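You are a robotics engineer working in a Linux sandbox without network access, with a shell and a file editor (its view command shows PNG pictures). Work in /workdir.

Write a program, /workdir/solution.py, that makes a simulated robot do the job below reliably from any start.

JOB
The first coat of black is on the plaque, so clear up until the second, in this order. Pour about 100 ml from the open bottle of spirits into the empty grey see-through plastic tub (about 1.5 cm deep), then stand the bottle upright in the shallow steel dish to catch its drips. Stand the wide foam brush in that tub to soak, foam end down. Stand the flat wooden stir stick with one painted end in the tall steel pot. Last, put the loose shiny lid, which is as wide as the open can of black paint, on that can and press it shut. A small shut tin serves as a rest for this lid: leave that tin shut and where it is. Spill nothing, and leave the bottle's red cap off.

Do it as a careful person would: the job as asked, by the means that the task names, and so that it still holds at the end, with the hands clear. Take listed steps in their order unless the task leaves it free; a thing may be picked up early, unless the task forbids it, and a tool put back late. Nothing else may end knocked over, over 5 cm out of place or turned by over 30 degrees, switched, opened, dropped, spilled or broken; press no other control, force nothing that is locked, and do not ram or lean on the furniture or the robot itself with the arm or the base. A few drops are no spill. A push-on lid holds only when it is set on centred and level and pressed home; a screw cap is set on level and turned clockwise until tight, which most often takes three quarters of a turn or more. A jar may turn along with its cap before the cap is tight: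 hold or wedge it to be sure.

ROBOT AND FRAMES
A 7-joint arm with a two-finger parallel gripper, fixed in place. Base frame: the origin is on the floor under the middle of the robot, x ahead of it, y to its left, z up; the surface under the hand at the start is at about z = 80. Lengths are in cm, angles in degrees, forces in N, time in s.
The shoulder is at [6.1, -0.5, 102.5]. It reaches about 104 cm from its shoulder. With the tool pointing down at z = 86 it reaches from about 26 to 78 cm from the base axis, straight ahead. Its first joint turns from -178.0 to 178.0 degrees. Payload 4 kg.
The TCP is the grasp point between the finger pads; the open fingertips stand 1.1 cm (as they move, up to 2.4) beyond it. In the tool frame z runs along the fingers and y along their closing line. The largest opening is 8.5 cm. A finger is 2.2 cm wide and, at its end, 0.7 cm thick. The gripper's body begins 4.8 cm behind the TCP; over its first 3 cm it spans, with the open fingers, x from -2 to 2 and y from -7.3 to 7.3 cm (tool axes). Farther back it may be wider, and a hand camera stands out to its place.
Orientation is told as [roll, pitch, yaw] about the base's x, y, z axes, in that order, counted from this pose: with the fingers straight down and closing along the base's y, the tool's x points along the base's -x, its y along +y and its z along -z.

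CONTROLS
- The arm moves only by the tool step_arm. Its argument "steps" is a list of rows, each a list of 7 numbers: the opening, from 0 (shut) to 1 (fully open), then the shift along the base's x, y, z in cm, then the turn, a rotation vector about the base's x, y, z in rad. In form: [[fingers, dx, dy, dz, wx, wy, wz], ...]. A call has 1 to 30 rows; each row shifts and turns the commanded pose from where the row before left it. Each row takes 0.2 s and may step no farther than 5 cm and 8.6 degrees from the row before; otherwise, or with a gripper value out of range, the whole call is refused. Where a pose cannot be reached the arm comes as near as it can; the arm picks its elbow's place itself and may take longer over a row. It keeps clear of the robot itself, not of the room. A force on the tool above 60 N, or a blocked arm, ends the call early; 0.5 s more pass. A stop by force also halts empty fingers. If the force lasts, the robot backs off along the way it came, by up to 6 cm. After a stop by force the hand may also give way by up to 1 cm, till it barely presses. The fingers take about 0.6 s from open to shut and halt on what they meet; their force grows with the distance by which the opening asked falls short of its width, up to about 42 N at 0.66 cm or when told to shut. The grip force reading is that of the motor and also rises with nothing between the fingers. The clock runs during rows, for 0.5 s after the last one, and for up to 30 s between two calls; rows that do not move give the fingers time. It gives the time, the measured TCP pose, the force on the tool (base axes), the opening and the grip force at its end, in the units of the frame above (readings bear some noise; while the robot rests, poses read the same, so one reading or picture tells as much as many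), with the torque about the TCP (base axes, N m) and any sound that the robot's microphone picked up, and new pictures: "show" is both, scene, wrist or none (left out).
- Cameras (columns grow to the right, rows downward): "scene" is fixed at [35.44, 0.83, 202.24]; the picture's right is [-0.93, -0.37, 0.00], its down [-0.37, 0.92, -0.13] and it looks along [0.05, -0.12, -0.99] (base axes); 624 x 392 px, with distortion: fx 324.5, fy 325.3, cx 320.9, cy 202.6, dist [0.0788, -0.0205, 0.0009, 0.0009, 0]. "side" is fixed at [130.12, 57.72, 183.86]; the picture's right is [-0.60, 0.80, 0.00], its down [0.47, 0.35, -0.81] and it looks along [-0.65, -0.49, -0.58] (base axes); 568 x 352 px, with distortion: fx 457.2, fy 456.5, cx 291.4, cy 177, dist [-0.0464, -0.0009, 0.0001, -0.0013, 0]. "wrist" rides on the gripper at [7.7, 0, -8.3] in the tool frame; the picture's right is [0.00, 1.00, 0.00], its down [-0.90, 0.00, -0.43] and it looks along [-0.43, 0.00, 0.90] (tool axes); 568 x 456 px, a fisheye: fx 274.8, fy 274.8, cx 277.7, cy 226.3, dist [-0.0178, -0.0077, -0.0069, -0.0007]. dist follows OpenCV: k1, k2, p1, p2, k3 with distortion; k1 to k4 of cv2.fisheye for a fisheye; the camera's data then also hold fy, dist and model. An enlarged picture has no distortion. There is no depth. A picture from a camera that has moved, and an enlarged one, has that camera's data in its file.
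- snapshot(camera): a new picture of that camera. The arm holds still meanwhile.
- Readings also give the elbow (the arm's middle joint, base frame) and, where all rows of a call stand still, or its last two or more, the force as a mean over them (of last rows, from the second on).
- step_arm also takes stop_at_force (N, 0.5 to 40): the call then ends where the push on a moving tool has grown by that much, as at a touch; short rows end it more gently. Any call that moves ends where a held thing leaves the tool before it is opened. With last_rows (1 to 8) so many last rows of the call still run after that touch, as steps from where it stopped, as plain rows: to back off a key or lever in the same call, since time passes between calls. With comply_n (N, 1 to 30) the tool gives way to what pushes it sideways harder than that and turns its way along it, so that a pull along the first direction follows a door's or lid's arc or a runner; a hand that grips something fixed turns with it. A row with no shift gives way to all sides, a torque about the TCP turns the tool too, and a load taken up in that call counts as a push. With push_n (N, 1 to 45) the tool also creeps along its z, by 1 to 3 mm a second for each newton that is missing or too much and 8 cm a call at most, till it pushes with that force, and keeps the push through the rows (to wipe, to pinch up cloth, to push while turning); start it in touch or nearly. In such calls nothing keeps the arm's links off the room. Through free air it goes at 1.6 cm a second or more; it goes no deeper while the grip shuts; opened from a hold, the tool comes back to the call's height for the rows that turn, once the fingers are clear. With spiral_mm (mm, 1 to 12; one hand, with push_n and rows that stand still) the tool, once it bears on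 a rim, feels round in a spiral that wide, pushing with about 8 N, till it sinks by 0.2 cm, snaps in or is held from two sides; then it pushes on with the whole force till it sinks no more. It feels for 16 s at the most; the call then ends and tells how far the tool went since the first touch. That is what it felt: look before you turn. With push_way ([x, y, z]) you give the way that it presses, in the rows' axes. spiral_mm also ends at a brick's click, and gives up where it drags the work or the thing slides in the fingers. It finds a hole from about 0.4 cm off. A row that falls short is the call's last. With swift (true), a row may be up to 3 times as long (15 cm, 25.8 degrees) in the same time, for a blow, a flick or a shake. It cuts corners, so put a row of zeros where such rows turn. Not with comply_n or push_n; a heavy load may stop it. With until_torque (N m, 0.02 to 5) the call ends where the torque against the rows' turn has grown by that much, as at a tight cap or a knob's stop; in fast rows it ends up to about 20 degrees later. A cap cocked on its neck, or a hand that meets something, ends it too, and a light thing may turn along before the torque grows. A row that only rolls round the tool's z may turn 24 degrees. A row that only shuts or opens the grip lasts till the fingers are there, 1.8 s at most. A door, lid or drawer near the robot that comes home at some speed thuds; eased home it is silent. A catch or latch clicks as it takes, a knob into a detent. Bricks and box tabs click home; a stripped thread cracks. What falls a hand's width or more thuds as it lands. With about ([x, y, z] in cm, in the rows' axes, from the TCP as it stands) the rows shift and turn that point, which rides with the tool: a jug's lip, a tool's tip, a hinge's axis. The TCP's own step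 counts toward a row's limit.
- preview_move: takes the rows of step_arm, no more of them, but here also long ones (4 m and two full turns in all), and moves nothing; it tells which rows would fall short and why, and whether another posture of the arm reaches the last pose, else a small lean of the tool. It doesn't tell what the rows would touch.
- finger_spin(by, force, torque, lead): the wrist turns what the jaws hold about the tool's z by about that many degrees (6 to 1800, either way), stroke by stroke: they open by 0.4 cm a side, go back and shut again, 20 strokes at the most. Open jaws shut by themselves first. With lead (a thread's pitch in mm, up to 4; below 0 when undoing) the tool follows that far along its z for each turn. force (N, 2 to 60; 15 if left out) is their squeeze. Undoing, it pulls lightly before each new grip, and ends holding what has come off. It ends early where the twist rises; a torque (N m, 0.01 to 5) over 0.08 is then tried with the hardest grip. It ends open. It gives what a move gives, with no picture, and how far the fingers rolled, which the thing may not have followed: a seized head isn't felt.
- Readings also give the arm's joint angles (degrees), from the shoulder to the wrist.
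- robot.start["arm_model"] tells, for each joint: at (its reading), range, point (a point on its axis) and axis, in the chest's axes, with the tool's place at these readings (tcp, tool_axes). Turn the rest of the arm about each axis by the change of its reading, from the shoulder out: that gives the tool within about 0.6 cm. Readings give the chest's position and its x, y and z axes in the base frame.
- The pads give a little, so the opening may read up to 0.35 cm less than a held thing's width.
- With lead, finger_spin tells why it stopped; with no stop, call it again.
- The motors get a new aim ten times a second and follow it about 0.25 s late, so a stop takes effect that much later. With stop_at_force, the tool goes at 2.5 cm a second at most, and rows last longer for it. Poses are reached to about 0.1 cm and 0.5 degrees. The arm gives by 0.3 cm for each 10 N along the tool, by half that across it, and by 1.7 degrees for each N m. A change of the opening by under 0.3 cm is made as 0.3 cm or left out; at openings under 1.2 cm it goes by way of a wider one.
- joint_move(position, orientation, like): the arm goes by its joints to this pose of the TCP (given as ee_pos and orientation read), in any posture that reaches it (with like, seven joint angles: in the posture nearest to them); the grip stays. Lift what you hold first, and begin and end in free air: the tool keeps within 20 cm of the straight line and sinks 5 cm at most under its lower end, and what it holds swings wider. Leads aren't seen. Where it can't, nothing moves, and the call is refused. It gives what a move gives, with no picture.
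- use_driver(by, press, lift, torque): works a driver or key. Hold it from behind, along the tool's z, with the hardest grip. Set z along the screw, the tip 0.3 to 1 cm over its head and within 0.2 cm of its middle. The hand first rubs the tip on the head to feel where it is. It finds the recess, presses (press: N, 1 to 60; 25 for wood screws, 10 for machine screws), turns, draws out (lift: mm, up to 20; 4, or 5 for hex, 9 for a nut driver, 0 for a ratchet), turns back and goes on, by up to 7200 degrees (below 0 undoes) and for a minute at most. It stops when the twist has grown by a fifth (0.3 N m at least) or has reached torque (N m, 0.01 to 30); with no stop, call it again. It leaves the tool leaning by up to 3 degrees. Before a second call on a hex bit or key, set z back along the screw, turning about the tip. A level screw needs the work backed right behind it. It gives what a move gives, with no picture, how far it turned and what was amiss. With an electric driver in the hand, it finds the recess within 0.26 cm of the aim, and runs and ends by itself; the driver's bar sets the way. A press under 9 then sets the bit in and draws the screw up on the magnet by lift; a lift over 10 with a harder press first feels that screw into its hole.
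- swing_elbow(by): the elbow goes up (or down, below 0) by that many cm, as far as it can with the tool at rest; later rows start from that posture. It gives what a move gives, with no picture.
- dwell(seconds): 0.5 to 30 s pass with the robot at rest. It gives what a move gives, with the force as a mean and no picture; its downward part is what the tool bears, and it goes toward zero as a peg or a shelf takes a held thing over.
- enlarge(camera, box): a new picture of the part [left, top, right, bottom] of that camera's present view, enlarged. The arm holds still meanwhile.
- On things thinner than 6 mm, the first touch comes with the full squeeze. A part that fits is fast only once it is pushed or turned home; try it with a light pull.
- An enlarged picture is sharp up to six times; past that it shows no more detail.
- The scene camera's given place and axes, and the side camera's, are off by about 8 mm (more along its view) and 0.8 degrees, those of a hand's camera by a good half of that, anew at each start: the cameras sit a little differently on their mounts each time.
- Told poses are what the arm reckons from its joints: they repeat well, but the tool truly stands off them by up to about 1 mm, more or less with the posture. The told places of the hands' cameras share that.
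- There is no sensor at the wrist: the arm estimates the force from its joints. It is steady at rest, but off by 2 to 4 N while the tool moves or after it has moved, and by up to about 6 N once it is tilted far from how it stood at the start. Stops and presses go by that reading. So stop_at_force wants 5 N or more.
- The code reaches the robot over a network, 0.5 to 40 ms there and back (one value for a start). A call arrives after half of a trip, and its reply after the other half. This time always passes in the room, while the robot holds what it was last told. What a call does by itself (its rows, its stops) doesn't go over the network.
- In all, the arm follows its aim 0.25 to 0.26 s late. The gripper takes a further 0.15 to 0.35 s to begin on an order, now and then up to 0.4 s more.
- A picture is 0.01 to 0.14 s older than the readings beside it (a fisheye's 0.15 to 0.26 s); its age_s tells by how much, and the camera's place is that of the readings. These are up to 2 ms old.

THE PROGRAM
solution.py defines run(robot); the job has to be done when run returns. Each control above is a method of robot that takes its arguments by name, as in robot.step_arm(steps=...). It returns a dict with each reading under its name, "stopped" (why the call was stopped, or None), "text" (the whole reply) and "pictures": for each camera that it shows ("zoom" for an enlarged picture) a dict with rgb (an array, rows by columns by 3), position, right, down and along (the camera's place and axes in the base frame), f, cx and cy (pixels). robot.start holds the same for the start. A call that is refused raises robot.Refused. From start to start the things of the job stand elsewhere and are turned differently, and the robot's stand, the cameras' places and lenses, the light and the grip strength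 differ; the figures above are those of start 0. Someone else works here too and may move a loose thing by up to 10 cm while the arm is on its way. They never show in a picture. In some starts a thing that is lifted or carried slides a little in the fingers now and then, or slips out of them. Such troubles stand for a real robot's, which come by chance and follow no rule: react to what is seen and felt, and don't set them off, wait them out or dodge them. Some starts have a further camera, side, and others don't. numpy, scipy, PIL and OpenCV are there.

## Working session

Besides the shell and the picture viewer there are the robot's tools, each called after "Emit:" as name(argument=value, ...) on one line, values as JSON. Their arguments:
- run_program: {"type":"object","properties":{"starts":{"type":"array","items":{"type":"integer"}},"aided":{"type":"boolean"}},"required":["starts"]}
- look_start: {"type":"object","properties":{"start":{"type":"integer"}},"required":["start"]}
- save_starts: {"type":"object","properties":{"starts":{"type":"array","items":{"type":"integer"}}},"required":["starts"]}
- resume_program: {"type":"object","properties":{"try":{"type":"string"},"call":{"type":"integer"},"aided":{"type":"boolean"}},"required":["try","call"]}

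Start 0 reads:
time_s: 0.0
ee_pos: [39.16, 22.97, 110.63]
orientation: [0.0, 0.0, -0.1]
contact_force: [0.0, 0.0, 0.0]
ft_torque: [0.0, 0.0, 0.0]
finger_gap: 8.52
gripper_force: 0.1
joint angles: [14.8, 14.1, -26.3, 80.7, 6.2, 86.6, 139.2]
elbow: [15.81, 2.0, 143.39]
chest position: [-0.01, 0.01, 102.49]
chest axes: [[1.0, -0.0002, 0.0], [0.0002, 1.0, 0.0], [0.0, 0.0, 1.0]]
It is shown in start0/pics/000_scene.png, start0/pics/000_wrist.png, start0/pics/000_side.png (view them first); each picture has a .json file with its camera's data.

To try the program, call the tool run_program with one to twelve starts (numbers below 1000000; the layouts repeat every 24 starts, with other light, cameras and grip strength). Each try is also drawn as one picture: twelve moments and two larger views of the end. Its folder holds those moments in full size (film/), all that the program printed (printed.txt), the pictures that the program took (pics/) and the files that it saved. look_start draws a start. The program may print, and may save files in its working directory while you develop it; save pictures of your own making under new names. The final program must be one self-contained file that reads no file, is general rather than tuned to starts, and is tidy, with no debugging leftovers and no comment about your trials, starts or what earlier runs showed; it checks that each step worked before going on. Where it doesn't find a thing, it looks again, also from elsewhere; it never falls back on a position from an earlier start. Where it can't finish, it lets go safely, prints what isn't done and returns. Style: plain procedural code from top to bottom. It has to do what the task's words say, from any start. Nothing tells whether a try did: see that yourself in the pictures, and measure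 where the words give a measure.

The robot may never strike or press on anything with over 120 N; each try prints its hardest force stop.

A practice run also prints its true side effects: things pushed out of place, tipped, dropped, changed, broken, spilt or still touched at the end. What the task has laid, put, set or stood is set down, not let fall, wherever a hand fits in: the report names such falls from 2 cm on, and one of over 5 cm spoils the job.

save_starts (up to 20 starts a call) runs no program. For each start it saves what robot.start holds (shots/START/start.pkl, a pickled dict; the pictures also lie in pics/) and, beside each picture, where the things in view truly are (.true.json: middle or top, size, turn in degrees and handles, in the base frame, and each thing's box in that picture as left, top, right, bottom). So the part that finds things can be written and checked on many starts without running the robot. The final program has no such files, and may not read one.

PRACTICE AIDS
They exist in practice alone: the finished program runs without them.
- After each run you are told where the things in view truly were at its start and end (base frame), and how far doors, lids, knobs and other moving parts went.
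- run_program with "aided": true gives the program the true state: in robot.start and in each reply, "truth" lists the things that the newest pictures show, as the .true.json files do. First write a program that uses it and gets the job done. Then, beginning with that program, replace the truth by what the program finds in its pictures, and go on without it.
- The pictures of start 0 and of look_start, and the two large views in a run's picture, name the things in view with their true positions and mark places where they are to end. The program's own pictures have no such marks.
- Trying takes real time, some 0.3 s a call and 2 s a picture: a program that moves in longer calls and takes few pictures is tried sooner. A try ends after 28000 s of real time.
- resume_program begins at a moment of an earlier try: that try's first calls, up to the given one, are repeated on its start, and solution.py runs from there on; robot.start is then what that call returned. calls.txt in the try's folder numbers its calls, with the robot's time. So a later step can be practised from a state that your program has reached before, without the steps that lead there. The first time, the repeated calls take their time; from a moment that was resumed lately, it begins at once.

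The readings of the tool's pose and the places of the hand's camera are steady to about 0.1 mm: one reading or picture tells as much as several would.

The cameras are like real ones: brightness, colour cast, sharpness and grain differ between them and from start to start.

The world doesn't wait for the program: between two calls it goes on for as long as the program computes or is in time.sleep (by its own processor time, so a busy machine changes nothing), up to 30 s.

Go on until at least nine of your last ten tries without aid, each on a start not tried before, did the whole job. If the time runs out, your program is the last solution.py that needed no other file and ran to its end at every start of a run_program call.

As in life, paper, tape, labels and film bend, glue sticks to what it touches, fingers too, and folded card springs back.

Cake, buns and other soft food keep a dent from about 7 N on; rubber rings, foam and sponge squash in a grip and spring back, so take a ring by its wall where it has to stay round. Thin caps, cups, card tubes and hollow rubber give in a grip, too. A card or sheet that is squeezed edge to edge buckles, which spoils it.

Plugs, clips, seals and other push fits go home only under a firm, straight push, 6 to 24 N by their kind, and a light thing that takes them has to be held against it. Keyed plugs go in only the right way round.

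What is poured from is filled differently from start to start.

```bash
cd /workdir; ls -laR . | head -50; cat start0/pics/*.json; nproc; free -g; python3 -V; pip list 2>/dev/null
```

```text
.:
total 16
drwxr-xr-x  4 agent agent 4096 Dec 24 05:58 .
drwxr-xr-x 22 root  root  4096 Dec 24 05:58 ..
drwxr-xr-x  2 agent agent 4096 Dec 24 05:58 pics
drwxr-xr-x  3 agent agent 4096 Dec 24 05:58 start0

./pics:
total 8
drwxr-xr-x 2 agent agent 4096 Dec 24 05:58 .
drwxr-xr-x 4 agent agent 4096 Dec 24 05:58 ..

./start0:
total 12
drwxr-xr-x 3 agent agent 4096 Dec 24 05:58 .
drwxr-xr-x 4 agent agent 4096 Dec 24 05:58 ..
drwxr-xr-x 2 agent agent 4096 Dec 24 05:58 pics

./start0/pics:
total 940
drwxr-xr-x 2 agent agent   4096 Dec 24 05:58 .
drwxr-xr-x 3 agent agent   4096 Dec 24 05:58 ..
-rw-r--r-- 1 agent agent    274 Jan  1  1970 000_scene.json
-rw-r--r-- 1 agent agent 322572 Jan  1  1970 000_scene.png
-rw-r--r-- 1 agent agent    274 Jan  1  1970 000_side.json
-rw-r--r-- 1 agent agent 271305 Jan  1  1970 000_side.png
-rw-r--r-- 1 agent agent    274 Jan  1  1970 000_wrist.json
-rw-r--r-- 1 agent agent 342508 Jan  1  1970 000_wrist.png
{"position": [35.44, 0.83, 202.24], "right": [-0.9279, -0.3729, 0.0], "down": [-0.3695, 0.9196, -0.1334], "along": [0.0498, -0.1238, -0.9911], "f": 324.5, "cx": 320.9, "cy": 202.6, "fy": 325.3, "dist": [0.0788, -0.0205, 0.0009, 0.0009, 0], "model": "radial", "age_s": 0.104}{"position": [130.12, 57.72, 183.86], "right": [-0.5993, 0.8005, 0.0], "down": [0.4675, 0.35, -0.8117], "along": [-0.6498, -0.4865, -0.584], "f": 457.2, "cx": 291.4, "cy": 177.0, "fy": 456.5, "dist": [-0.0464, -0.0009, 0.0001, -0.0013, 0], "model": "radial", "age_s": 0.075}{"position": [31.48, 22.87, 118.93], "right": [-0.0003, 1.0, -0.0002], "down": [0.9022, 0.0003, 0.4312], "along":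 [0.4312, -0.0001, -0.9022], "f": 274.8, "cx": 277.7, "cy": 226.3, "fy": 274.8, "dist": [-0.0178, -0.0077, -0.0069, -0.0007], "model": "fisheye", "age_s": 0.199}2
               total        used        free      shared  buff/cache   available
Mem:               3           0           3           0           0           3
Swap:              0           0           0
Python 3.13.15
```

View /workdir/start0/pics/000_scene.png

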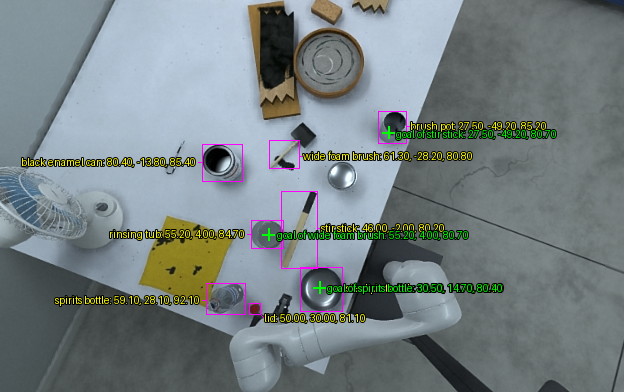

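View /workdir/start0/pics/000_wrist.png

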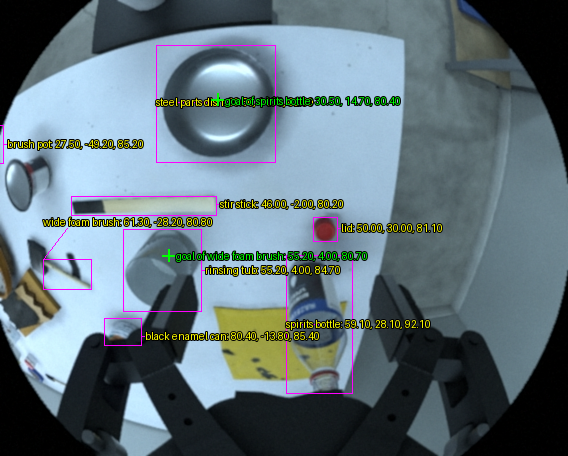

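View /workdir/start0/pics/000_side.png

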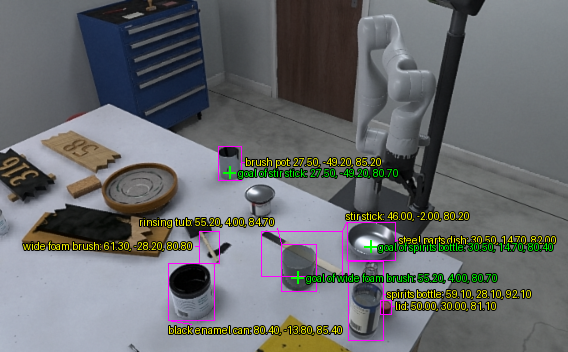

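Emit:
save_starts(starts=[0,1,2,3,4,5,6,7,8,9,10,11,12,13,14,15,16,17,18,19])

```text
shots/0: start.pkl, pics/000_scene.true.json, pics/000_wrist.true.json, pics/000_side.true.json
start 1: the simulator could not run this start; take another
shots/2: start.pkl, pics/000_scene.true.json, pics/000_wrist.true.json, pics/000_side.true.json
shots/3: start.pkl, pics/000_scene.true.json, pics/000_wrist.true.json, pics/000_side.true.json
shots/4: start.pkl, pics/000_scene.true.json, pics/000_wrist.true.json, pics/000_side.true.json
shots/5: start.pkl, pics/000_scene.true.json, pics/000_wrist.true.json, pics/000_side.true.json
shots/6: start.pkl, pics/000_scene.true.json, pics/000_wrist.true.json, pics/000_side.true.json
shots/7: start.pkl, pics/000_scene.true.json, pics/000_wrist.true.json, pics/000_side.true.json
shots/8: start.pkl, pics/000_scene.true.json, pics/000_wrist.true.json, pics/000_side.true.json
shots/9: start.pkl, pics/000_scene.true.json, pics/000_wrist.true.json, pics/000_side.true.json
shots/10: start.pkl, pics/000_scene.true.json, pics/000_wrist.true.json, pics/000_side.true.json
shots/11: start.pkl, pics/000_scene.true.json, pics/000_wrist.true.json, pics/000_side.true.json
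shots/12: start.pkl, pics/000_scene.true.json, pics/000_wrist.true.json, pics/000_side.true.json
shots/13: start.pkl, pics/000_scene.true.json, pics/000_wrist.true.json, pics/000_side.true.json
shots/14: start.pkl, pics/000_scene.true.json, pics/000_wrist.true.json, pics/000_side.true.json
shots/15: start.pkl, pics/000_scene.true.json, pics/000_wrist.true.json, pics/000_side.true.json
shots/16: start.pkl, pics/000_scene.true.json, pics/000_wrist.true.json, pics/000_side.true.json
shots/17: start.pkl, pics/000_scene.true.json, pics/000_wrist.true.json, pics/000_side.true.json
shots/18: start.pkl, pics/000_scene.true.json, pics/000_wrist.true.json, pics/000_side.true.json
shots/19: start.pkl, pics/000_scene.true.json, pics/000_wrist.true.json, pics/000_side.true.json
```

```bash
cd /workdir; ls shots shots/0 shots/0/*; cat shots/0/pics/*true.json; python3 -c "import numpy, scipy, cv2, PIL; print(numpy.__version__, scipy.__version__, cv2.__version__, PIL.__version__)"; python3 -c "import matplotlib"; python3 -c "import sklearn"; python3 -c "import torch"; which gcc g++ cc
```

```text
shots/0/start.pkl

shots:
0
10
11
12
13
14
15
16
17
18
19
2
3
4
5
6
7
8
9

shots/0:
pics
start.pkl

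shots/0/pics:
000_scene.json
000_scene.png
000_scene.true.json
000_side.json
000_side.png
000_side.true.json
000_wrist.json
000_wrist.png
000_wrist.true.json
{"time_s": 0.0, "things": [{"name": "spirits bottle", "centre": [59.1, 28.1, 92.1], "size": [7.6, 7.6, 24.3], "yaw": -37.0, "tilt": 0, "foot_top_z": [80.0, 104.3], "box": [206, 283, 245, 314]}, {"name": "rinsing tub", "centre": [55.2, 4.0, 84.7], "size": [10.0, 10.0, 9.5], "yaw": 128.0, "tilt": 0, "foot_top_z": [80.0, 89.5], "box": [251, 220, 283, 248]}, {"name": "dish", "top": [30.5, 14.7, 80.4], "size": [8.4, 8.4], "yaw": -19.0}, {"name": "wide foam brush", "centre": [61.3, -28.2, 80.8], "size": [18.5, 6.0, 1.1], "yaw": -114.0, "tilt": 2, "foot_top_z": [80.0, 81.7], "box": [269, 140, 299, 168]}, {"name": "stir stick", "centre": [46.0, -2.0, 80.2], "size": [30.0, 2.7, 0.4], "yaw": -90.0, "tilt": 0, "foot_top_z": [80.0, 80.4], "box": [281, 191, 317, 268]}, {"name": "brush pot", "centre": [27.5, -49.2, 85.2], "size": [8.0, 8.0, 10.5], "yaw": -129.0, "tilt": 0, "foot_top_z": [80.0, 90.5], "box": [378, 111, 406, 143]}, {"name": "black enamel can", "centre": [80.4, -13.8, 85.4], "size": [11.1, 11.1, 10.9], "yaw": -111.0, "tilt": 0, "foot_top_z": [80.0, 90.9], "box": [202, 144, 242, 181]}, {"name": "steel parts dish", "centre": [30.5, 14.7, 82.0], "size": [15.0, 14.6, 4.1], "yaw": -19.0, "tilt": 0, "foot_top_z": [80.0, 84.1], "box": [300, 267, 342, 311]}, {"name": "lid", "centre": [50.0, 30.0, 81.1], "size": [3.5, 3.5, 2.2], "yaw": -90.0, "tilt": 0, "foot_top_z": [80.0, 82.2], "box": [249, 303, 260, 314]}]}{"time_s": 0.0, "things": [{"name": "spirits bottle", "centre": [59.1, 28.1, 92.1], "size": [7.6, 7.6, 24.3], "yaw": -37.0, "tilt": 0, "foot_top_z": [80.0, 104.3], "box": [348, 261, 383, 340]}, {"name": "rinsing tub",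 "centre": [55.2, 4.0, 84.7], "size": [10.0, 10.0, 9.5], "yaw": 128.0, "tilt": 0, "foot_top_z": [80.0, 89.5], "box": [281, 244, 316, 291]}, {"name": "dish", "top": [30.5, 14.7, 80.4], "size": [8.4, 8.4], "yaw": -19.0}, {"name": "wide foam brush", "centre": [61.3, -28.2, 80.8], "size": [18.5, 6.0, 1.1], "yaw": -114.0, "tilt": 2, "foot_top_z": [80.0, 81.7], "box": [199, 231, 219, 263]}, {"name": "stir stick", "centre": [46.0, -2.0, 80.2], "size": [30.0, 2.7, 0.4], "yaw": -90.0, "tilt": 0, "foot_top_z": [80.0, 80.4], "box": [261, 231, 342, 276]}, {"name": "brush pot", "centre": [27.5, -49.2, 85.2], "size": [8.0, 8.0, 10.5], "yaw": -129.0, "tilt": 0, "foot_top_z": [80.0, 90.5], "box": [218, 146, 241, 180]}, {"name": "black enamel can", "centre": [80.4, -13.8, 85.4], "size": [11.1, 11.1, 10.9], "yaw": -111.0, "tilt": 0, "foot_top_z": [80.0, 90.9], "box": [168, 263, 214, 320]}, {"name": "steel parts dish", "centre": [30.5, 14.7, 82.0], "size": [15.0, 14.6, 4.1], "yaw": -19.0, "tilt": 0, "foot_top_z": [80.0, 84.1], "box": [347, 222, 395, 260]}, {"name": "lid", "centre": [50.0, 30.0, 81.1], "size": [3.5, 3.5, 2.2], "yaw": -90.0, "tilt": 0, "foot_top_z": [80.0, 82.2], "box": [380, 300, 391, 314]}]}{"time_s": 0.0, "things": [{"name": "spirits bottle", "centre": [59.1, 28.1, 92.1], "size": [7.6, 7.6, 24.3], "yaw": -37.0, "tilt": 0, "foot_top_z": [80.0, 104.3], "box": [286, 255, 352, 393]}, {"name": "rinsing tub", "centre": [55.2, 4.0, 84.7], "size": [10.0, 10.0, 9.5], "yaw": 128.0, "tilt": 0, "foot_top_z": [80.0, 89.5], "box": [123, 229, 201, 311]}, {"name": "dish", "top": [30.5, 14.7, 80.4], "size": [8.4, 8.4], "yaw": -19.0}, {"name": "wide foam brush", "centre": [61.3, -28.2, 80.8], "size": [18.5, 6.0, 1.1], "yaw": -114.0, "tilt": 2, "foot_top_z": [80.0, 81.7], "box": [43, 259, 91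, 289]}, {"name": "stir stick", "centre": [46.0, -2.0, 80.2], "size": [30.0, 2.7, 0.4], "yaw": -90.0, "tilt": 0, "foot_top_z": [80.0, 80.4], "box": [71, 196, 216, 215]}, {"name": "brush pot", "centre": [27.5, -49.2, 85.2], "size": [8.0, 8.0, 10.5], "yaw": -129.0, "tilt": 0, "foot_top_z": [80.0, 90.5], "box": [-13, 125, 3, 163]}, {"name": "black enamel can", "centre": [80.4, -13.8, 85.4], "size": [11.1, 11.1, 10.9], "yaw": -111.0, "tilt": 0, "foot_top_z": [80.0, 90.9], "box": [104, 318, 141, 345]}, {"name": "steel parts dish", "centre": [30.5, 14.7, 82.0], "size": [15.0, 14.6, 4.1], "yaw": -19.0, "tilt": 0, "foot_top_z": [80.0, 84.1], "box": [156, 45, 275, 162]}, {"name": "lid", "centre": [50.0, 30.0, 81.1], "size": [3.5, 3.5, 2.2], "yaw": -90.0, "tilt": 0, "foot_top_z": [80.0, 82.2], "box": [313, 217, 337, 241]}]}2.3.5 1.16.1 4.12.0 12.3.0Traceback (most recent call last):
  File "<string>", line 1, in <module>
    import matplotlib
ModuleNotFoundError: No module named 'matplotlib'
Traceback (most recent call last):
  File "<string>", line 1, in <module>
    import sklearn
ModuleNotFoundError: No module named 'sklearn'
Traceback (most recent call last):
  File "<string>", line 1, in <module>
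    import torch
ModuleNotFoundError: No module named 'torch'
which: no gcc in (/usr/local/sbin:/usr/local/bin:/usr/sbin:/usr/bin:/sbin:/bin)
which: no g++ in (/usr/local/sbin:/usr/local/bin:/usr/sbin:/usr/bin:/sbin:/bin)
which: no cc in (/usr/local/sbin:/usr/local/bin:/usr/sbin:/usr/bin:/sbin:/bin)
```

Emit:
save_starts(starts=[20,21,22,23,24,25,26,27,28,29,30,31])

```text
shots/20: start.pkl, pics/000_scene.true.json, pics/000_wrist.true.json, pics/000_side.true.json
shots/21: start.pkl, pics/000_scene.true.json, pics/000_wrist.true.json, pics/000_side.true.json
shots/22: start.pkl, pics/000_scene.true.json, pics/000_wrist.true.json, pics/000_side.true.json
shots/23: start.pkl, pics/000_scene.true.json, pics/000_wrist.true.json, pics/000_side.true.json
shots/24: start.pkl, pics/000_scene.true.json, pics/000_wrist.true.json, pics/000_side.true.json
start 25: the simulator could not run this start; take another
shots/26: start.pkl, pics/000_scene.true.json, pics/000_wrist.true.json, pics/000_side.true.json
shots/27: start.pkl, pics/000_scene.true.json, pics/000_wrist.true.json, pics/000_side.true.json
shots/28: start.pkl, pics/000_scene.true.json, pics/000_wrist.true.json, pics/000_side.true.json
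shots/29: start.pkl, pics/000_scene.true.json, pics/000_wrist.true.json, pics/000_side.true.json
shots/30: start.pkl, pics/000_scene.true.json, pics/000_wrist.true.json, pics/000_side.true.json
shots/31: start.pkl, pics/000_scene.true.json, pics/000_wrist.true.json, pics/000_side.true.json
```

```bash
cd /workdir; cat > dump.py <<'E'
import pickle, json, glob, os, sys
import numpy as np
s = pickle.load(open('shots/0/start.pkl','rb'))
for k,v in s.items():
    if k=='pictures':
        for c,p in v.items(): print(c,{a:(b.shape if hasattr(b,'shape') and a=='rgb' else b) for a,b in p.items()})
    else: print(k, repr(v))
for d in sorted(glob.glob('shots/*'), key=lambda x:int(x.split('/')[1])):
    s = pickle.load(open(d+'/start.pkl','rb'))
    print('==',d, s['ee_pos'], s['orientation'], s.get('chest_position'), list(s['pictures']), s['pictures']['scene']['position'], s['pictures']['scene']['rgb'].shape,  s['pictures']['wrist']['rgb'].shape)
    th={}
    for f in glob.glob(d+'/pics/*true.json'):
        for t in json.load(open(f))['things']: th[t['name']]=t
    for n in sorted(th):
        t=th[n]; print('   ',n, t.get('centre',t.get('top')), t['size'], t['yaw'], t.get('tilt'), t.get('foot_top_z'))
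E
python3 dump.py
```

```text
stopped None
text 'time_s: 0.0\nee_pos: [39.16, 22.97, 110.63]\norientation: [0.0, 0.0, -0.1]\ncontact_force: [0.0, 0.0, 0.0]\nft_torque: [0.0, 0.0, 0.0]\nfinger_gap: 8.52\ngripper_force: 0.1\njoint angles: [14.8, 14.1, -26.3, 80.7, 6.2, 86.6, 139.2]\nelbow: [15.81, 2.0, 143.39]\nchest position: [-0.01, 0.01, 102.49]\nchest axes: [[1.0, -0.0002, 0.0], [0.0002, 1.0, 0.0], [0.0, 0.0, 1.0]]'
time_s 0.0
ee_pos [39.16, 22.97, 110.63]
orientation [0.0, 0.0, -0.1]
contact_force [0.0, 0.0, 0.0]
ft_torque [0.0, 0.0, 0.0]
finger_gap 8.52
gripper_force 0.1
joint angles [14.8, 14.1, -26.3, 80.7, 6.2, 86.6, 139.2]
elbow [15.81, 2.0, 143.39]
chest position [-0.01, 0.01, 102.49]
chest axes [[1.0, -0.0002, 0.0], [0.0002, 1.0, 0.0], [0.0, 0.0, 1.0]]
scene {'position': array([ 35.44,   0.83, 202.24]), 'right': array([-0.9279, -0.3729,  0.    ]), 'down': array([-0.3695,  0.9196, -0.1334]), 'along': array([ 0.0498, -0.1238, -0.9911]), 'f': 324.5, 'cx': 320.9, 'cy': 202.6, 'fy': 325.3, 'dist': array([ 0.0788, -0.0205,  0.0009,  0.0009,  0.    ]), 'model': 'radial', 'age_s': 0.104, 'rgb': (392, 624, 3)}
wrist {'position': array([ 31.48,  22.87, 118.93]), 'right': array([-3.e-04,  1.e+00, -2.e-04]), 'down': array([9.022e-01, 3.000e-04, 4.312e-01]), 'along': array([ 4.312e-01, -1.000e-04, -9.022e-01]), 'f': 274.8, 'cx': 277.7, 'cy': 226.3, 'fy': 274.8, 'dist': array([-0.0178, -0.0077, -0.0069, -0.0007]), 'model': 'fisheye', 'age_s': 0.199, 'rgb': (456, 568, 3)}
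side {'position': array([130.12,  57.72, 183.86]), 'right': array([-0.5993,  0.8005,  0.    ]), 'down': array([ 0.4675,  0.35  , -0.8117]), 'along': array([-0.6498, -0.4865, -0.584 ]), 'f': 457.2, 'cx': 291.4, 'cy': 177.0, 'fy': 456.5, 'dist': array([-0.0464, -0.0009,  0.0001, -0.0013,  0.    ]), 'model': 'radial', 'age_s': 0.075, 'rgb': (352, 568, 3)}
arm_model {'at': [14.78, 14.14, -26.33, 80.69, 6.22, 86.58, 139.17], 'range': [[-175.0, 175.0], [-126.0, 126.0], [-175.0, 175.0], [2.0, 145.0], [-175.0, 175.0], [-117.0, 117.0], [-175.0, 175.0]], 'point': [[6.0, 0.0, -12.84], [6.14, -0.52, 0.0], [11.27, 0.18, 20.4], [15.83, 1.97, 40.87], [31.17, 16.05, 39.7], [39.16, 22.97, 39.08], [39.15, 22.99, 22.33]], 'axis': [[0.0, 0.0, 1.0], [-0.2552, 0.9669, 0.0], [-0.2362, -0.0623, -0.9697], [-0.6446, 0.7568, 0.1084], [-0.7557, -0.6522, 0.0593], [-0.6533, 0.7571, 0.0002], [-0.0001, -0.0004, 1.0]], 'slides': [False, False, False, False, False, False, False], 'tcp': [39.16, 22.99, 8.13], 'tool_axes': [[-1.0, 0.0007, -0.0001], [0.0007, 1.0, 0.0004], [0.0001, 0.0004, -1.0]]}
== shots/0 [39.16, 22.97, 110.63] [0.0, 0.0, -0.1] None ['scene', 'wrist', 'side'] [ 35.44   0.83 202.24] (392, 624, 3) (456, 568, 3)
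    black enamel can [80.4, -13.8, 85.4] [11.1, 11.1, 10.9] -111.0 0 [80.0, 90.9]
    brush pot [27.5, -49.2, 85.2] [8.0, 8.0, 10.5] -129.0 0 [80.0, 90.5]
    dish [30.5, 14.7, 80.4] [8.4, 8.4] -19.0 None None
    lid [50.0, 30.0, 81.1] [3.5, 3.5, 2.2] -90.0 0 [80.0, 82.2]
    rinsing tub [55.2, 4.0, 84.7] [10.0, 10.0, 9.5] 128.0 0 [80.0, 89.5]
    spirits bottle [59.1, 28.1, 92.1] [7.6, 7.6, 24.3] -37.0 0 [80.0, 104.3]
    steel parts dish [30.5, 14.7, 82.0] [15.0, 14.6, 4.1] -19.0 0 [80.0, 84.1]
    stir stick [46.0, -2.0, 80.2] [30.0, 2.7, 0.4] -90.0 0 [80.0, 80.4]
    wide foam brush [61.3, -28.2, 80.8] [18.5, 6.0, 1.1] -114.0 2 [80.0, 81.7]
== shots/2 [40.24, -22.18, 116.33] [0.0, 0.0, 0.0] None ['scene', 'wrist', 'side'] [ 61.32  56.16 196.88] (392, 624, 3) (456, 568, 3)
    black enamel can [85.1, 6.7, 85.4] [11.1, 11.1, 10.9] -48.0 0 [80.0, 90.9]
    black enamel can lid [38.0, 5.0, 87.9] [10.5, 10.5, 0.7] -90.0 0 [87.5, 88.2]
    brush pot [31.8, -12.4, 85.2] [8.0, 8.0, 10.5] -108.0 0 [80.0, 90.5]
    dish [33.5, 36.2, 80.4] [8.4, 8.4] -177.0 None None
    rinsing tub [64.1, 17.1, 84.7] [10.0, 10.0, 9.5] -16.0 0 [80.0, 89.5]
    small enamel tin [38.0, 5.0, 83.5] [7.2, 7.2, 7.1] -90.0 0 [80.0, 87.1]
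    spirits bottle [60.4, 52.6, 92.1] [7.6, 7.6, 24.3] 118.0 0 [80.0, 104.3]
    stir stick [48.0, 28.6, 80.2] [30.0, 2.7, 0.4] 79.0 0 [80.0, 80.4]Traceback (most recent call last):
  File "/workdir/dump.py", line 15, in <module>
    t=th[n]; print('   ',n, t.get('centre',t.get('top')), t['size'], t['yaw'], t.get('tilt'), t.get('foot_top_z'))
                                                          ~^^^^^^^^
KeyError: 'size'
```

```bash
cd /workdir; sed -i "s/t\['size'\], t\['yaw'\]/t.get('size'), t.get('yaw')/; s/t.get('foot_top_z'))/t.get('foot_top_z'), '' if 'size' in t else t)/" dump.py; python3 dump.py | tail -n +18 | cut -c1-200 | grep -v ' dish \[.*None None' | awk '/^==/{c++} c<=12'
```

```text
== shots/0 [39.16, 22.97, 110.63] [0.0, 0.0, -0.1] None ['scene', 'wrist', 'side'] [ 35.44   0.83 202.24] (392, 624, 3) (456, 568, 3)
    black enamel can [80.4, -13.8, 85.4] [11.1, 11.1, 10.9] -111.0 0 [80.0, 90.9] 
    brush pot [27.5, -49.2, 85.2] [8.0, 8.0, 10.5] -129.0 0 [80.0, 90.5] 
    lid [50.0, 30.0, 81.1] [3.5, 3.5, 2.2] -90.0 0 [80.0, 82.2] 
    rinsing tub [55.2, 4.0, 84.7] [10.0, 10.0, 9.5] 128.0 0 [80.0, 89.5] 
    spirits bottle [59.1, 28.1, 92.1] [7.6, 7.6, 24.3] -37.0 0 [80.0, 104.3] 
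    steel parts dish [30.5, 14.7, 82.0] [15.0, 14.6, 4.1] -19.0 0 [80.0, 84.1] 
    stir stick [46.0, -2.0, 80.2] [30.0, 2.7, 0.4] -90.0 0 [80.0, 80.4] 
    wide foam brush [61.3, -28.2, 80.8] [18.5, 6.0, 1.1] -114.0 2 [80.0, 81.7] 
== shots/2 [40.24, -22.18, 116.33] [0.0, 0.0, 0.0] None ['scene', 'wrist', 'side'] [ 61.32  56.16 196.88] (392, 624, 3) (456, 568, 3)
    black enamel can [85.1, 6.7, 85.4] [11.1, 11.1, 10.9] -48.0 0 [80.0, 90.9] 
    black enamel can lid [38.0, 5.0, 87.9] [10.5, 10.5, 0.7] -90.0 0 [87.5, 88.2] 
    brush pot [31.8, -12.4, 85.2] [8.0, 8.0, 10.5] -108.0 0 [80.0, 90.5] 
    rinsing tub [64.1, 17.1, 84.7] [10.0, 10.0, 9.5] -16.0 0 [80.0, 89.5] 
    small enamel tin [38.0, 5.0, 83.5] [7.2, 7.2, 7.1] -90.0 0 [80.0, 87.1] 
    spirits bottle [60.4, 52.6, 92.1] [7.6, 7.6, 24.3] 118.0 0 [80.0, 104.3] 
    stir stick [48.0, 28.6, 80.2] [30.0, 2.7, 0.4] 79.0 0 [80.0, 80.4] 
    turntable tray [58.4, -33.9, 85.1] None None None None {'name': 'turntable tray', 'centre': [58.4, -33.9, 85.1], 'handles': [[45.7, -33.9, 86.7]], 'moves': 'turns', 'axis': [0.0, 0.0, 1.0], 'pivot
    wide foam brush [53.0, -0.4, 80.8] [18.5, 6.0, 1.1] 57.0 2 [80.0, 81.7] 
== shots/3 [24.62, -28.4, 116.75] [0.0, 0.0, 0.0] None ['scene', 'wrist', 'side'] [ 33.66 -65.82 194.72] (392, 624, 3) (456, 568, 3)
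    black enamel can [63.3, -55.6, 85.4] [11.1, 11.1, 10.9] -50.0 0 [80.0, 90.9] 
    black enamel can lid [30.4, -30.4, 87.9] [10.5, 10.5, 0.7] -135.0 0 [87.5, 88.2] 
    brush pot [7.8, -33.9, 85.2] [8.0, 8.0, 10.5] -28.0 0 [80.0, 90.5] 
    rinsing tub [61.2, -27.3, 84.7] [10.0, 10.0, 9.5] 145.0 0 [80.0, 89.5] 
    small enamel tin [30.4, -30.4, 83.5] [7.2, 7.2, 7.1] -135.0 0 [80.0, 87.1] 
    spirits bottle [67.9, -15.7, 92.1] [7.6, 7.6, 24.3] -141.0 0 [80.0, 104.3] 
    stir stick [52.3, -19.8, 80.2] [30.0, 2.7, 0.4] -135.0 0 [80.0, 80.4] 
    wide foam brush [42.7, -41.5, 80.8] [18.5, 6.0, 1.1] 4.0 2 [80.0, 81.7] 
== shots/4 [37.68, -1.84, 113.32] [0.4, -0.1, 0.0] None ['scene', 'wrist', 'side'] [ 84.03 -14.78 233.24] (392, 624, 3) (456, 568, 3)
    black enamel can [58.7, -48.1, 85.4] [11.1, 11.1, 10.9] -13.0 0 [80.0, 90.9] 
    black enamel can lid [26.9, -26.9, 87.9] [10.5, 10.5, 0.7] -135.0 0 [87.5, 88.2] 
    brush pot [1.3, -39.6, 85.2] [8.0, 8.0, 10.5] -170.0 0 [80.0, 90.5] 
    rinsing tub [60.2, -27.4, 84.7] [10.0, 10.0, 9.5] 48.0 0 [80.0, 89.5] 
    small enamel tin [26.9, -26.9, 83.5] [7.2, 7.2, 7.1] -135.0 0 [80.0, 87.1] 
    spirits bottle [77.7, -8.4, 92.1] [7.6, 7.6, 24.3] 46.0 0 [80.0, 104.3] 
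    steel parts dish [52.5, 12.8, 82.0] [15.0, 14.6, 4.1] 60.0 0 [80.0, 84.1] 
    stir stick [53.7, -10.6, 80.2] [30.0, 2.7, 0.4] -136.0 0 [80.0, 80.4] 
    wide foam brush [42.3, -36.1, 80.8] [18.5, 6.0, 1.1] 22.0 2 [80.0, 81.7] 
== shots/5 [37.49, 3.23, 118.03] [-0.5, -0.2, -0.1] None ['scene', 'wrist', 'side'] [ 60.15 -28.76 202.36] (392, 624, 3) (456, 568, 3)
    black enamel can [57.4, -63.3, 85.4] [11.1, 11.1, 10.9] 53.0 0 [80.0, 90.9] 
    brush pot [4.6, -49.1, 85.2] [8.0, 8.0, 10.5] -72.0 0 [80.0, 90.5] 
    rinsing tub [50.1, -35.1, 84.7] [10.0, 10.0, 9.5] -95.0 0 [80.0, 89.5] 
    spirits bottle [60.5, -26.8, 92.1] [7.6, 7.6, 24.3] 147.0 0 [80.0, 104.3] 
    steel parts dish [53.0, 14.2, 82.0] [15.0, 14.6, 4.1] -121.0 0 [80.0, 84.1] 
    stir stick [45.3, -19.8, 80.2] [30.0, 2.7, 0.4] -135.0 0 [80.0, 80.4] 
    wide foam brush [25.0, -44.6, 80.8] [18.5, 6.0, 1.1] -166.0 2 [80.0, 81.7] 
== shots/6 [36.76, -7.79, 115.71] [0.1, -0.1, 0.0] None ['scene', 'wrist', 'side'] [ 72.8  -26.77 198.9 ] (392, 624, 3) (456, 568, 3)
    black enamel can [59.7, -63.6, 85.4] [11.1, 11.1, 10.9] -64.0 0 [80.0, 90.9] 
    black enamel can lid [19.8, -33.9, 87.9] [10.5, 10.5, 0.7] -135.0 0 [87.5, 88.2] 
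    brush pot [5.2, -43.4, 85.2] [8.0, 8.0, 10.5] 22.0 0 [80.0, 90.5] 
    rinsing tub [46.9, -31.3, 84.7] [10.0, 10.0, 9.5] -20.0 0 [80.0, 89.5] 
    spirits bottle [57.6, -25.4, 92.1] [7.6, 7.6, 24.3] 134.0 0 [80.0, 104.3] 
    steel parts dish [57.6, 2.8, 82.0] [15.0, 14.6, 4.1] 49.0 0 [80.0, 84.1] 
    stir stick [33.1, -32.0, 80.2] [30.0, 2.7, 0.4] 140.0 0 [80.0, 80.4] 
    wide foam brush [23.0, -53.4, 80.8] [18.5, 6.0, 1.1] 29.0 2 [80.0, 81.7] 
== shots/7 [42.64, -6.18, 114.82] [0.0, 0.0, 0.0] None ['scene', 'wrist', 'side'] [ 57.67  -6.7  192.57] (392, 624, 3) (456, 568, 3)
    black enamel can [49.4, -53.8, 85.4] [11.1, 11.1, 10.9] -121.0 0 [80.0, 90.9] 
    black enamel can lid [23.3, -30.4, 87.9] [10.5, 10.5, 0.7] -135.0 0 [87.5, 88.2] 
    brush pot [4.7, -31.5, 85.2] [8.0, 8.0, 10.5] -72.0 0 [80.0, 90.5] 
    lid [70.7, 0.0, 81.1] [3.5, 3.5, 2.2] -135.0 0 [80.0, 82.2] 
    rinsing tub [56.9, -26.6, 84.7] [10.0, 10.0, 9.5] -76.0 0 [80.0, 89.5] 
    small enamel tin [23.3, -30.4, 83.5] [7.2, 7.2, 7.1] -135.0 0 [80.0, 87.1] 
    spirits bottle [64.8, -13.0, 92.1] [7.6, 7.6, 24.3] 39.0 0 [80.0, 104.3] 
    steel parts dish [47.7, 6.4, 82.0] [15.0, 14.6, 4.1] 97.0 0 [80.0, 84.1] 
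    stir stick [41.2, -25.7, 80.2] [30.0, 2.7, 0.4] -134.0 0 [80.0, 80.4] 
    wide foam brush [20.7, -53.0, 80.8] [18.5, 6.0, 1.1] -168.0 2 [80.0, 81.7] 
== shots/8 [37.57, 1.83, 113.28] [-0.1, 0.0, 0.0] None ['scene', 'wrist', 'side'] [ 55.81 -37.78 202.87] (392, 624, 3) (456, 568, 3)
    black enamel can [71.8, -51.4, 85.4] [11.1, 11.1, 10.9] 1.0 0 [80.0, 90.9] 
    black enamel can lid [26.9, -26.9, 87.9] [10.5, 10.5, 0.7] -135.0 0 [87.5, 88.2] 
    brush pot [9.3, -33.9, 85.2] [8.0, 8.0, 10.5] -19.0 0 [80.0, 90.5] 
    rinsing tub [58.3, -25.1, 84.7] [10.0, 10.0, 9.5] 16.0 0 [80.0, 89.5] 
    small enamel tin [26.9, -26.9, 83.5] [7.2, 7.2, 7.1] -135.0 0 [80.0, 87.1] 
    spirits bottle [69.0, -12.0, 92.1] [7.6, 7.6, 24.3] -135.0 0 [80.0, 104.3] 
    steel parts dish [49.6, 12.7, 82.0] [15.0, 14.6, 4.1] -158.0 0 [80.0, 84.1] 
    stir stick [48.8, -16.3, 80.2] [30.0, 2.7, 0.4] -135.0 0 [80.0, 80.4] 
    wide foam brush [36.8, -40.6, 80.8] [18.5, 6.0, 1.1] -163.0 2 [80.0, 81.7] 
== shots/9 [4.37, -37.36, 110.57] [0.0, -0.1, 0.0] None ['scene', 'wrist', 'side'] [ 56.96 -27.64 232.39] (392, 624, 3) (456, 568, 3)
    black enamel can [53.8, -52.7, 85.4] [11.1, 11.1, 10.9] 109.0 0 [80.0, 90.9] 
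    black enamel can lid [23.3, -30.4, 87.9] [10.5, 10.5, 0.7] -135.0 0 [87.5, 88.2] 
    brush pot [-0.3, -35.7, 85.2] [8.0, 8.0, 10.5] -108.0 0 [80.0, 90.5] 
    rinsing tub [48.1, -38.2, 84.7] [10.0, 10.0, 9.5] -46.0 0 [80.0, 89.5] 
    small enamel tin [23.3, -30.4, 83.5] [7.2, 7.2, 7.1] -135.0 0 [80.0, 87.1] 
    spirits bottle [60.8, -28.0, 92.1] [7.6, 7.6, 24.3] -126.0 0 [80.0, 104.3] 
    stir stick [48.8, -18.8, 80.2] [30.0, 2.7, 0.4] 52.0 0 [80.0, 80.4] 
    turntable tray [10.3, -72.3, 85.1] None None None None {'name': 'turntable tray', 'centre': [10.3, -72.3, 85.1], 'handles': [[1.3, -63.3, 86.7]], 'moves': 'turns', 'axis': [0.0, 0.0, 1.0], 'pivot'
    wide foam brush [33.1, -50.4, 80.8] [18.5, 6.0, 1.1] 33.0 2 [80.0, 81.7] 
== shots/10 [40.51, -21.73, 114.82] [0.0, 0.0, -0.1] None ['scene', 'wrist', 'side'] [ 34.15  -8.29 204.71] (392, 624, 3) (456, 568, 3)
    black enamel can [76.2, 0.8, 85.4] [11.1, 11.1, 10.9] 80.0 0 [80.0, 90.9] 
    black enamel can lid [38.0, -5.0, 87.9] [10.5, 10.5, 0.7] -90.0 0 [87.5, 88.2] 
    brush pot [34.8, -39.3, 85.2] [8.0, 8.0, 10.5] -34.0 0 [80.0, 90.5] 
    rinsing tub [66.9, 20.0, 84.7] [10.0, 10.0, 9.5] -85.0 0 [80.0, 89.5] 
    small enamel tin [38.0, -5.0, 83.5] [7.2, 7.2, 7.1] -90.0 0 [80.0, 87.1] 
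    spirits bottle [59.4, 39.5, 92.1] [7.6, 7.6, 24.3] -84.0 0 [80.0, 104.3] 
    stir stick [49.3, 17.9, 80.2] [30.0, 2.7, 0.4] 103.0 0 [80.0, 80.4] 
    turntable tray [58.4, -43.9, 85.1] None None None None {'name': 'turntable tray', 'centre': [58.4, -43.9, 85.1], 'handles': [[45.7, -43.9, 86.7]], 'moves': 'turns', 'axis': [0.0, 0.0, 1.0], 'pivot
    wide foam brush [59.4, -8.3, 80.8] [18.5, 6.0, 1.1] -20.0 2 [80.0, 81.7] 
    wide foam brush head [67.3, -11.1, 81.1] None None None None {'name': 'wide foam brush head', 'centre': [67.3, -11.1, 81.1], 'corners': [[71.6, -9.8, 81.1], [65.7, -6.6, 81.1], [63.2, -13.6, 82.1]
== shots/11 [15.68, -34.18, 110.62] [0.0, 0.0, 0.0] None ['scene', 'wrist', 'side'] [ 55.12 -20.77 201.27] (392, 624, 3) (456, 568, 3)
    black enamel can [57.9, -60.3, 85.4] [11.1, 11.1, 10.9] 123.0 0 [80.0, 90.9] 
    black enamel can lid [23.3, -30.4, 87.9] [10.5, 10.5, 0.7] -135.0 0 [87.5, 88.2] 
    brush pot [4.0, -31.0, 85.2] [8.0, 8.0, 10.5] 35.0 0 [80.0, 90.5] 
    rinsing tub [50.0, -34.1, 84.7] [10.0, 10.0, 9.5] -94.0 0 [80.0, 89.5] 
    small enamel tin [23.3, -30.4, 83.5] [7.2, 7.2, 7.1] -135.0 0 [80.0, 87.1] 
    spirits bottle [63.9, -15.2, 92.1] [7.6, 7.6, 24.3] 78.0 0 [80.0, 104.3] 
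    stir stick [45.3, -19.8, 80.2] [30.0, 2.7, 0.4] -135.0 0 [80.0, 80.4] 
    wide foam brush [28.1, -44.4, 80.8] [18.5, 6.0, 1.1] -169.0 2 [80.0, 81.7] 
    wide foam brush head [19.9, -46.0, 81.1] None None None None {'name': 'wide foam brush head', 'centre': [19.9, -46.0, 81.1], 'corners': [[23.6, -49.1, 81.1], [22.1, -41.8, 81.1], [15.8, -44.0, 81.
== shots/12 [25.6, -27.58, 120.18] [0.0, -0.1, 0.1] None ['scene', 'wrist', 'side'] [ 69.42  -1.38 224.02] (392, 624, 3) (456, 568, 3)
    black enamel can [60.1, -62.9, 85.4] [11.1, 11.1, 10.9] -88.0 0 [80.0, 90.9] 
    black enamel can lid [23.3, -37.5, 87.9] [10.5, 10.5, 0.7] -135.0 0 [87.5, 88.2] 
    brush pot [2.3, -61.1, 85.2] [8.0, 8.0, 10.5] -85.0 0 [80.0, 90.5] 
    rinsing tub [61.7, -39.1, 84.7] [10.0, 10.0, 9.5] 134.0 0 [80.0, 89.5] 
    small enamel tin [23.3, -37.5, 83.5] [7.2, 7.2, 7.1] -135.0 0 [80.0, 87.1] 
    spirits bottle [61.4, -10.9, 92.1] [7.6, 7.6, 24.3] -81.0 0 [80.0, 104.3] 
    steel parts dish [32.9, -15.3, 82.0] [15.0, 14.6, 4.1] -63.0 0 [80.0, 84.1] 
    stir stick [46.0, -29.8, 80.2] [30.0, 2.7, 0.4] 64.0 0 [80.0, 80.4] 
    wide foam brush [25.9, -51.0, 80.8] [18.5, 6.0, 1.1] -174.0 2 [80.0, 81.7] 
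```

```bash
cd /workdir; cat > mont.py <<'E'
import pickle, sys, numpy as np, cv2
cam=sys.argv[1]; ids=sys.argv[3:]; cols=int(sys.argv[2])
ims=[]
for i in ids:
    s=pickle.load(open(f'shots/{i}/start.pkl','rb'))
    im=np.ascontiguousarray(s['pictures'][cam]['rgb'][:,:,::-1])
    cv2.putText(im,i,(5,20),0,0.7,(0,255,255),2)
    ims.append(im)
while len(ims)%cols: ims.append(ims[0]*0)
cv2.imwrite('/tmp/m.png',np.vstack([np.hstack(ims[i:i+cols]) for i in range(0,len(ims),cols)]))
E
python3 mont.py scene 3 0 2 3 4 5 6 7 8 9 10 11 12
```

```text
(no output)
```

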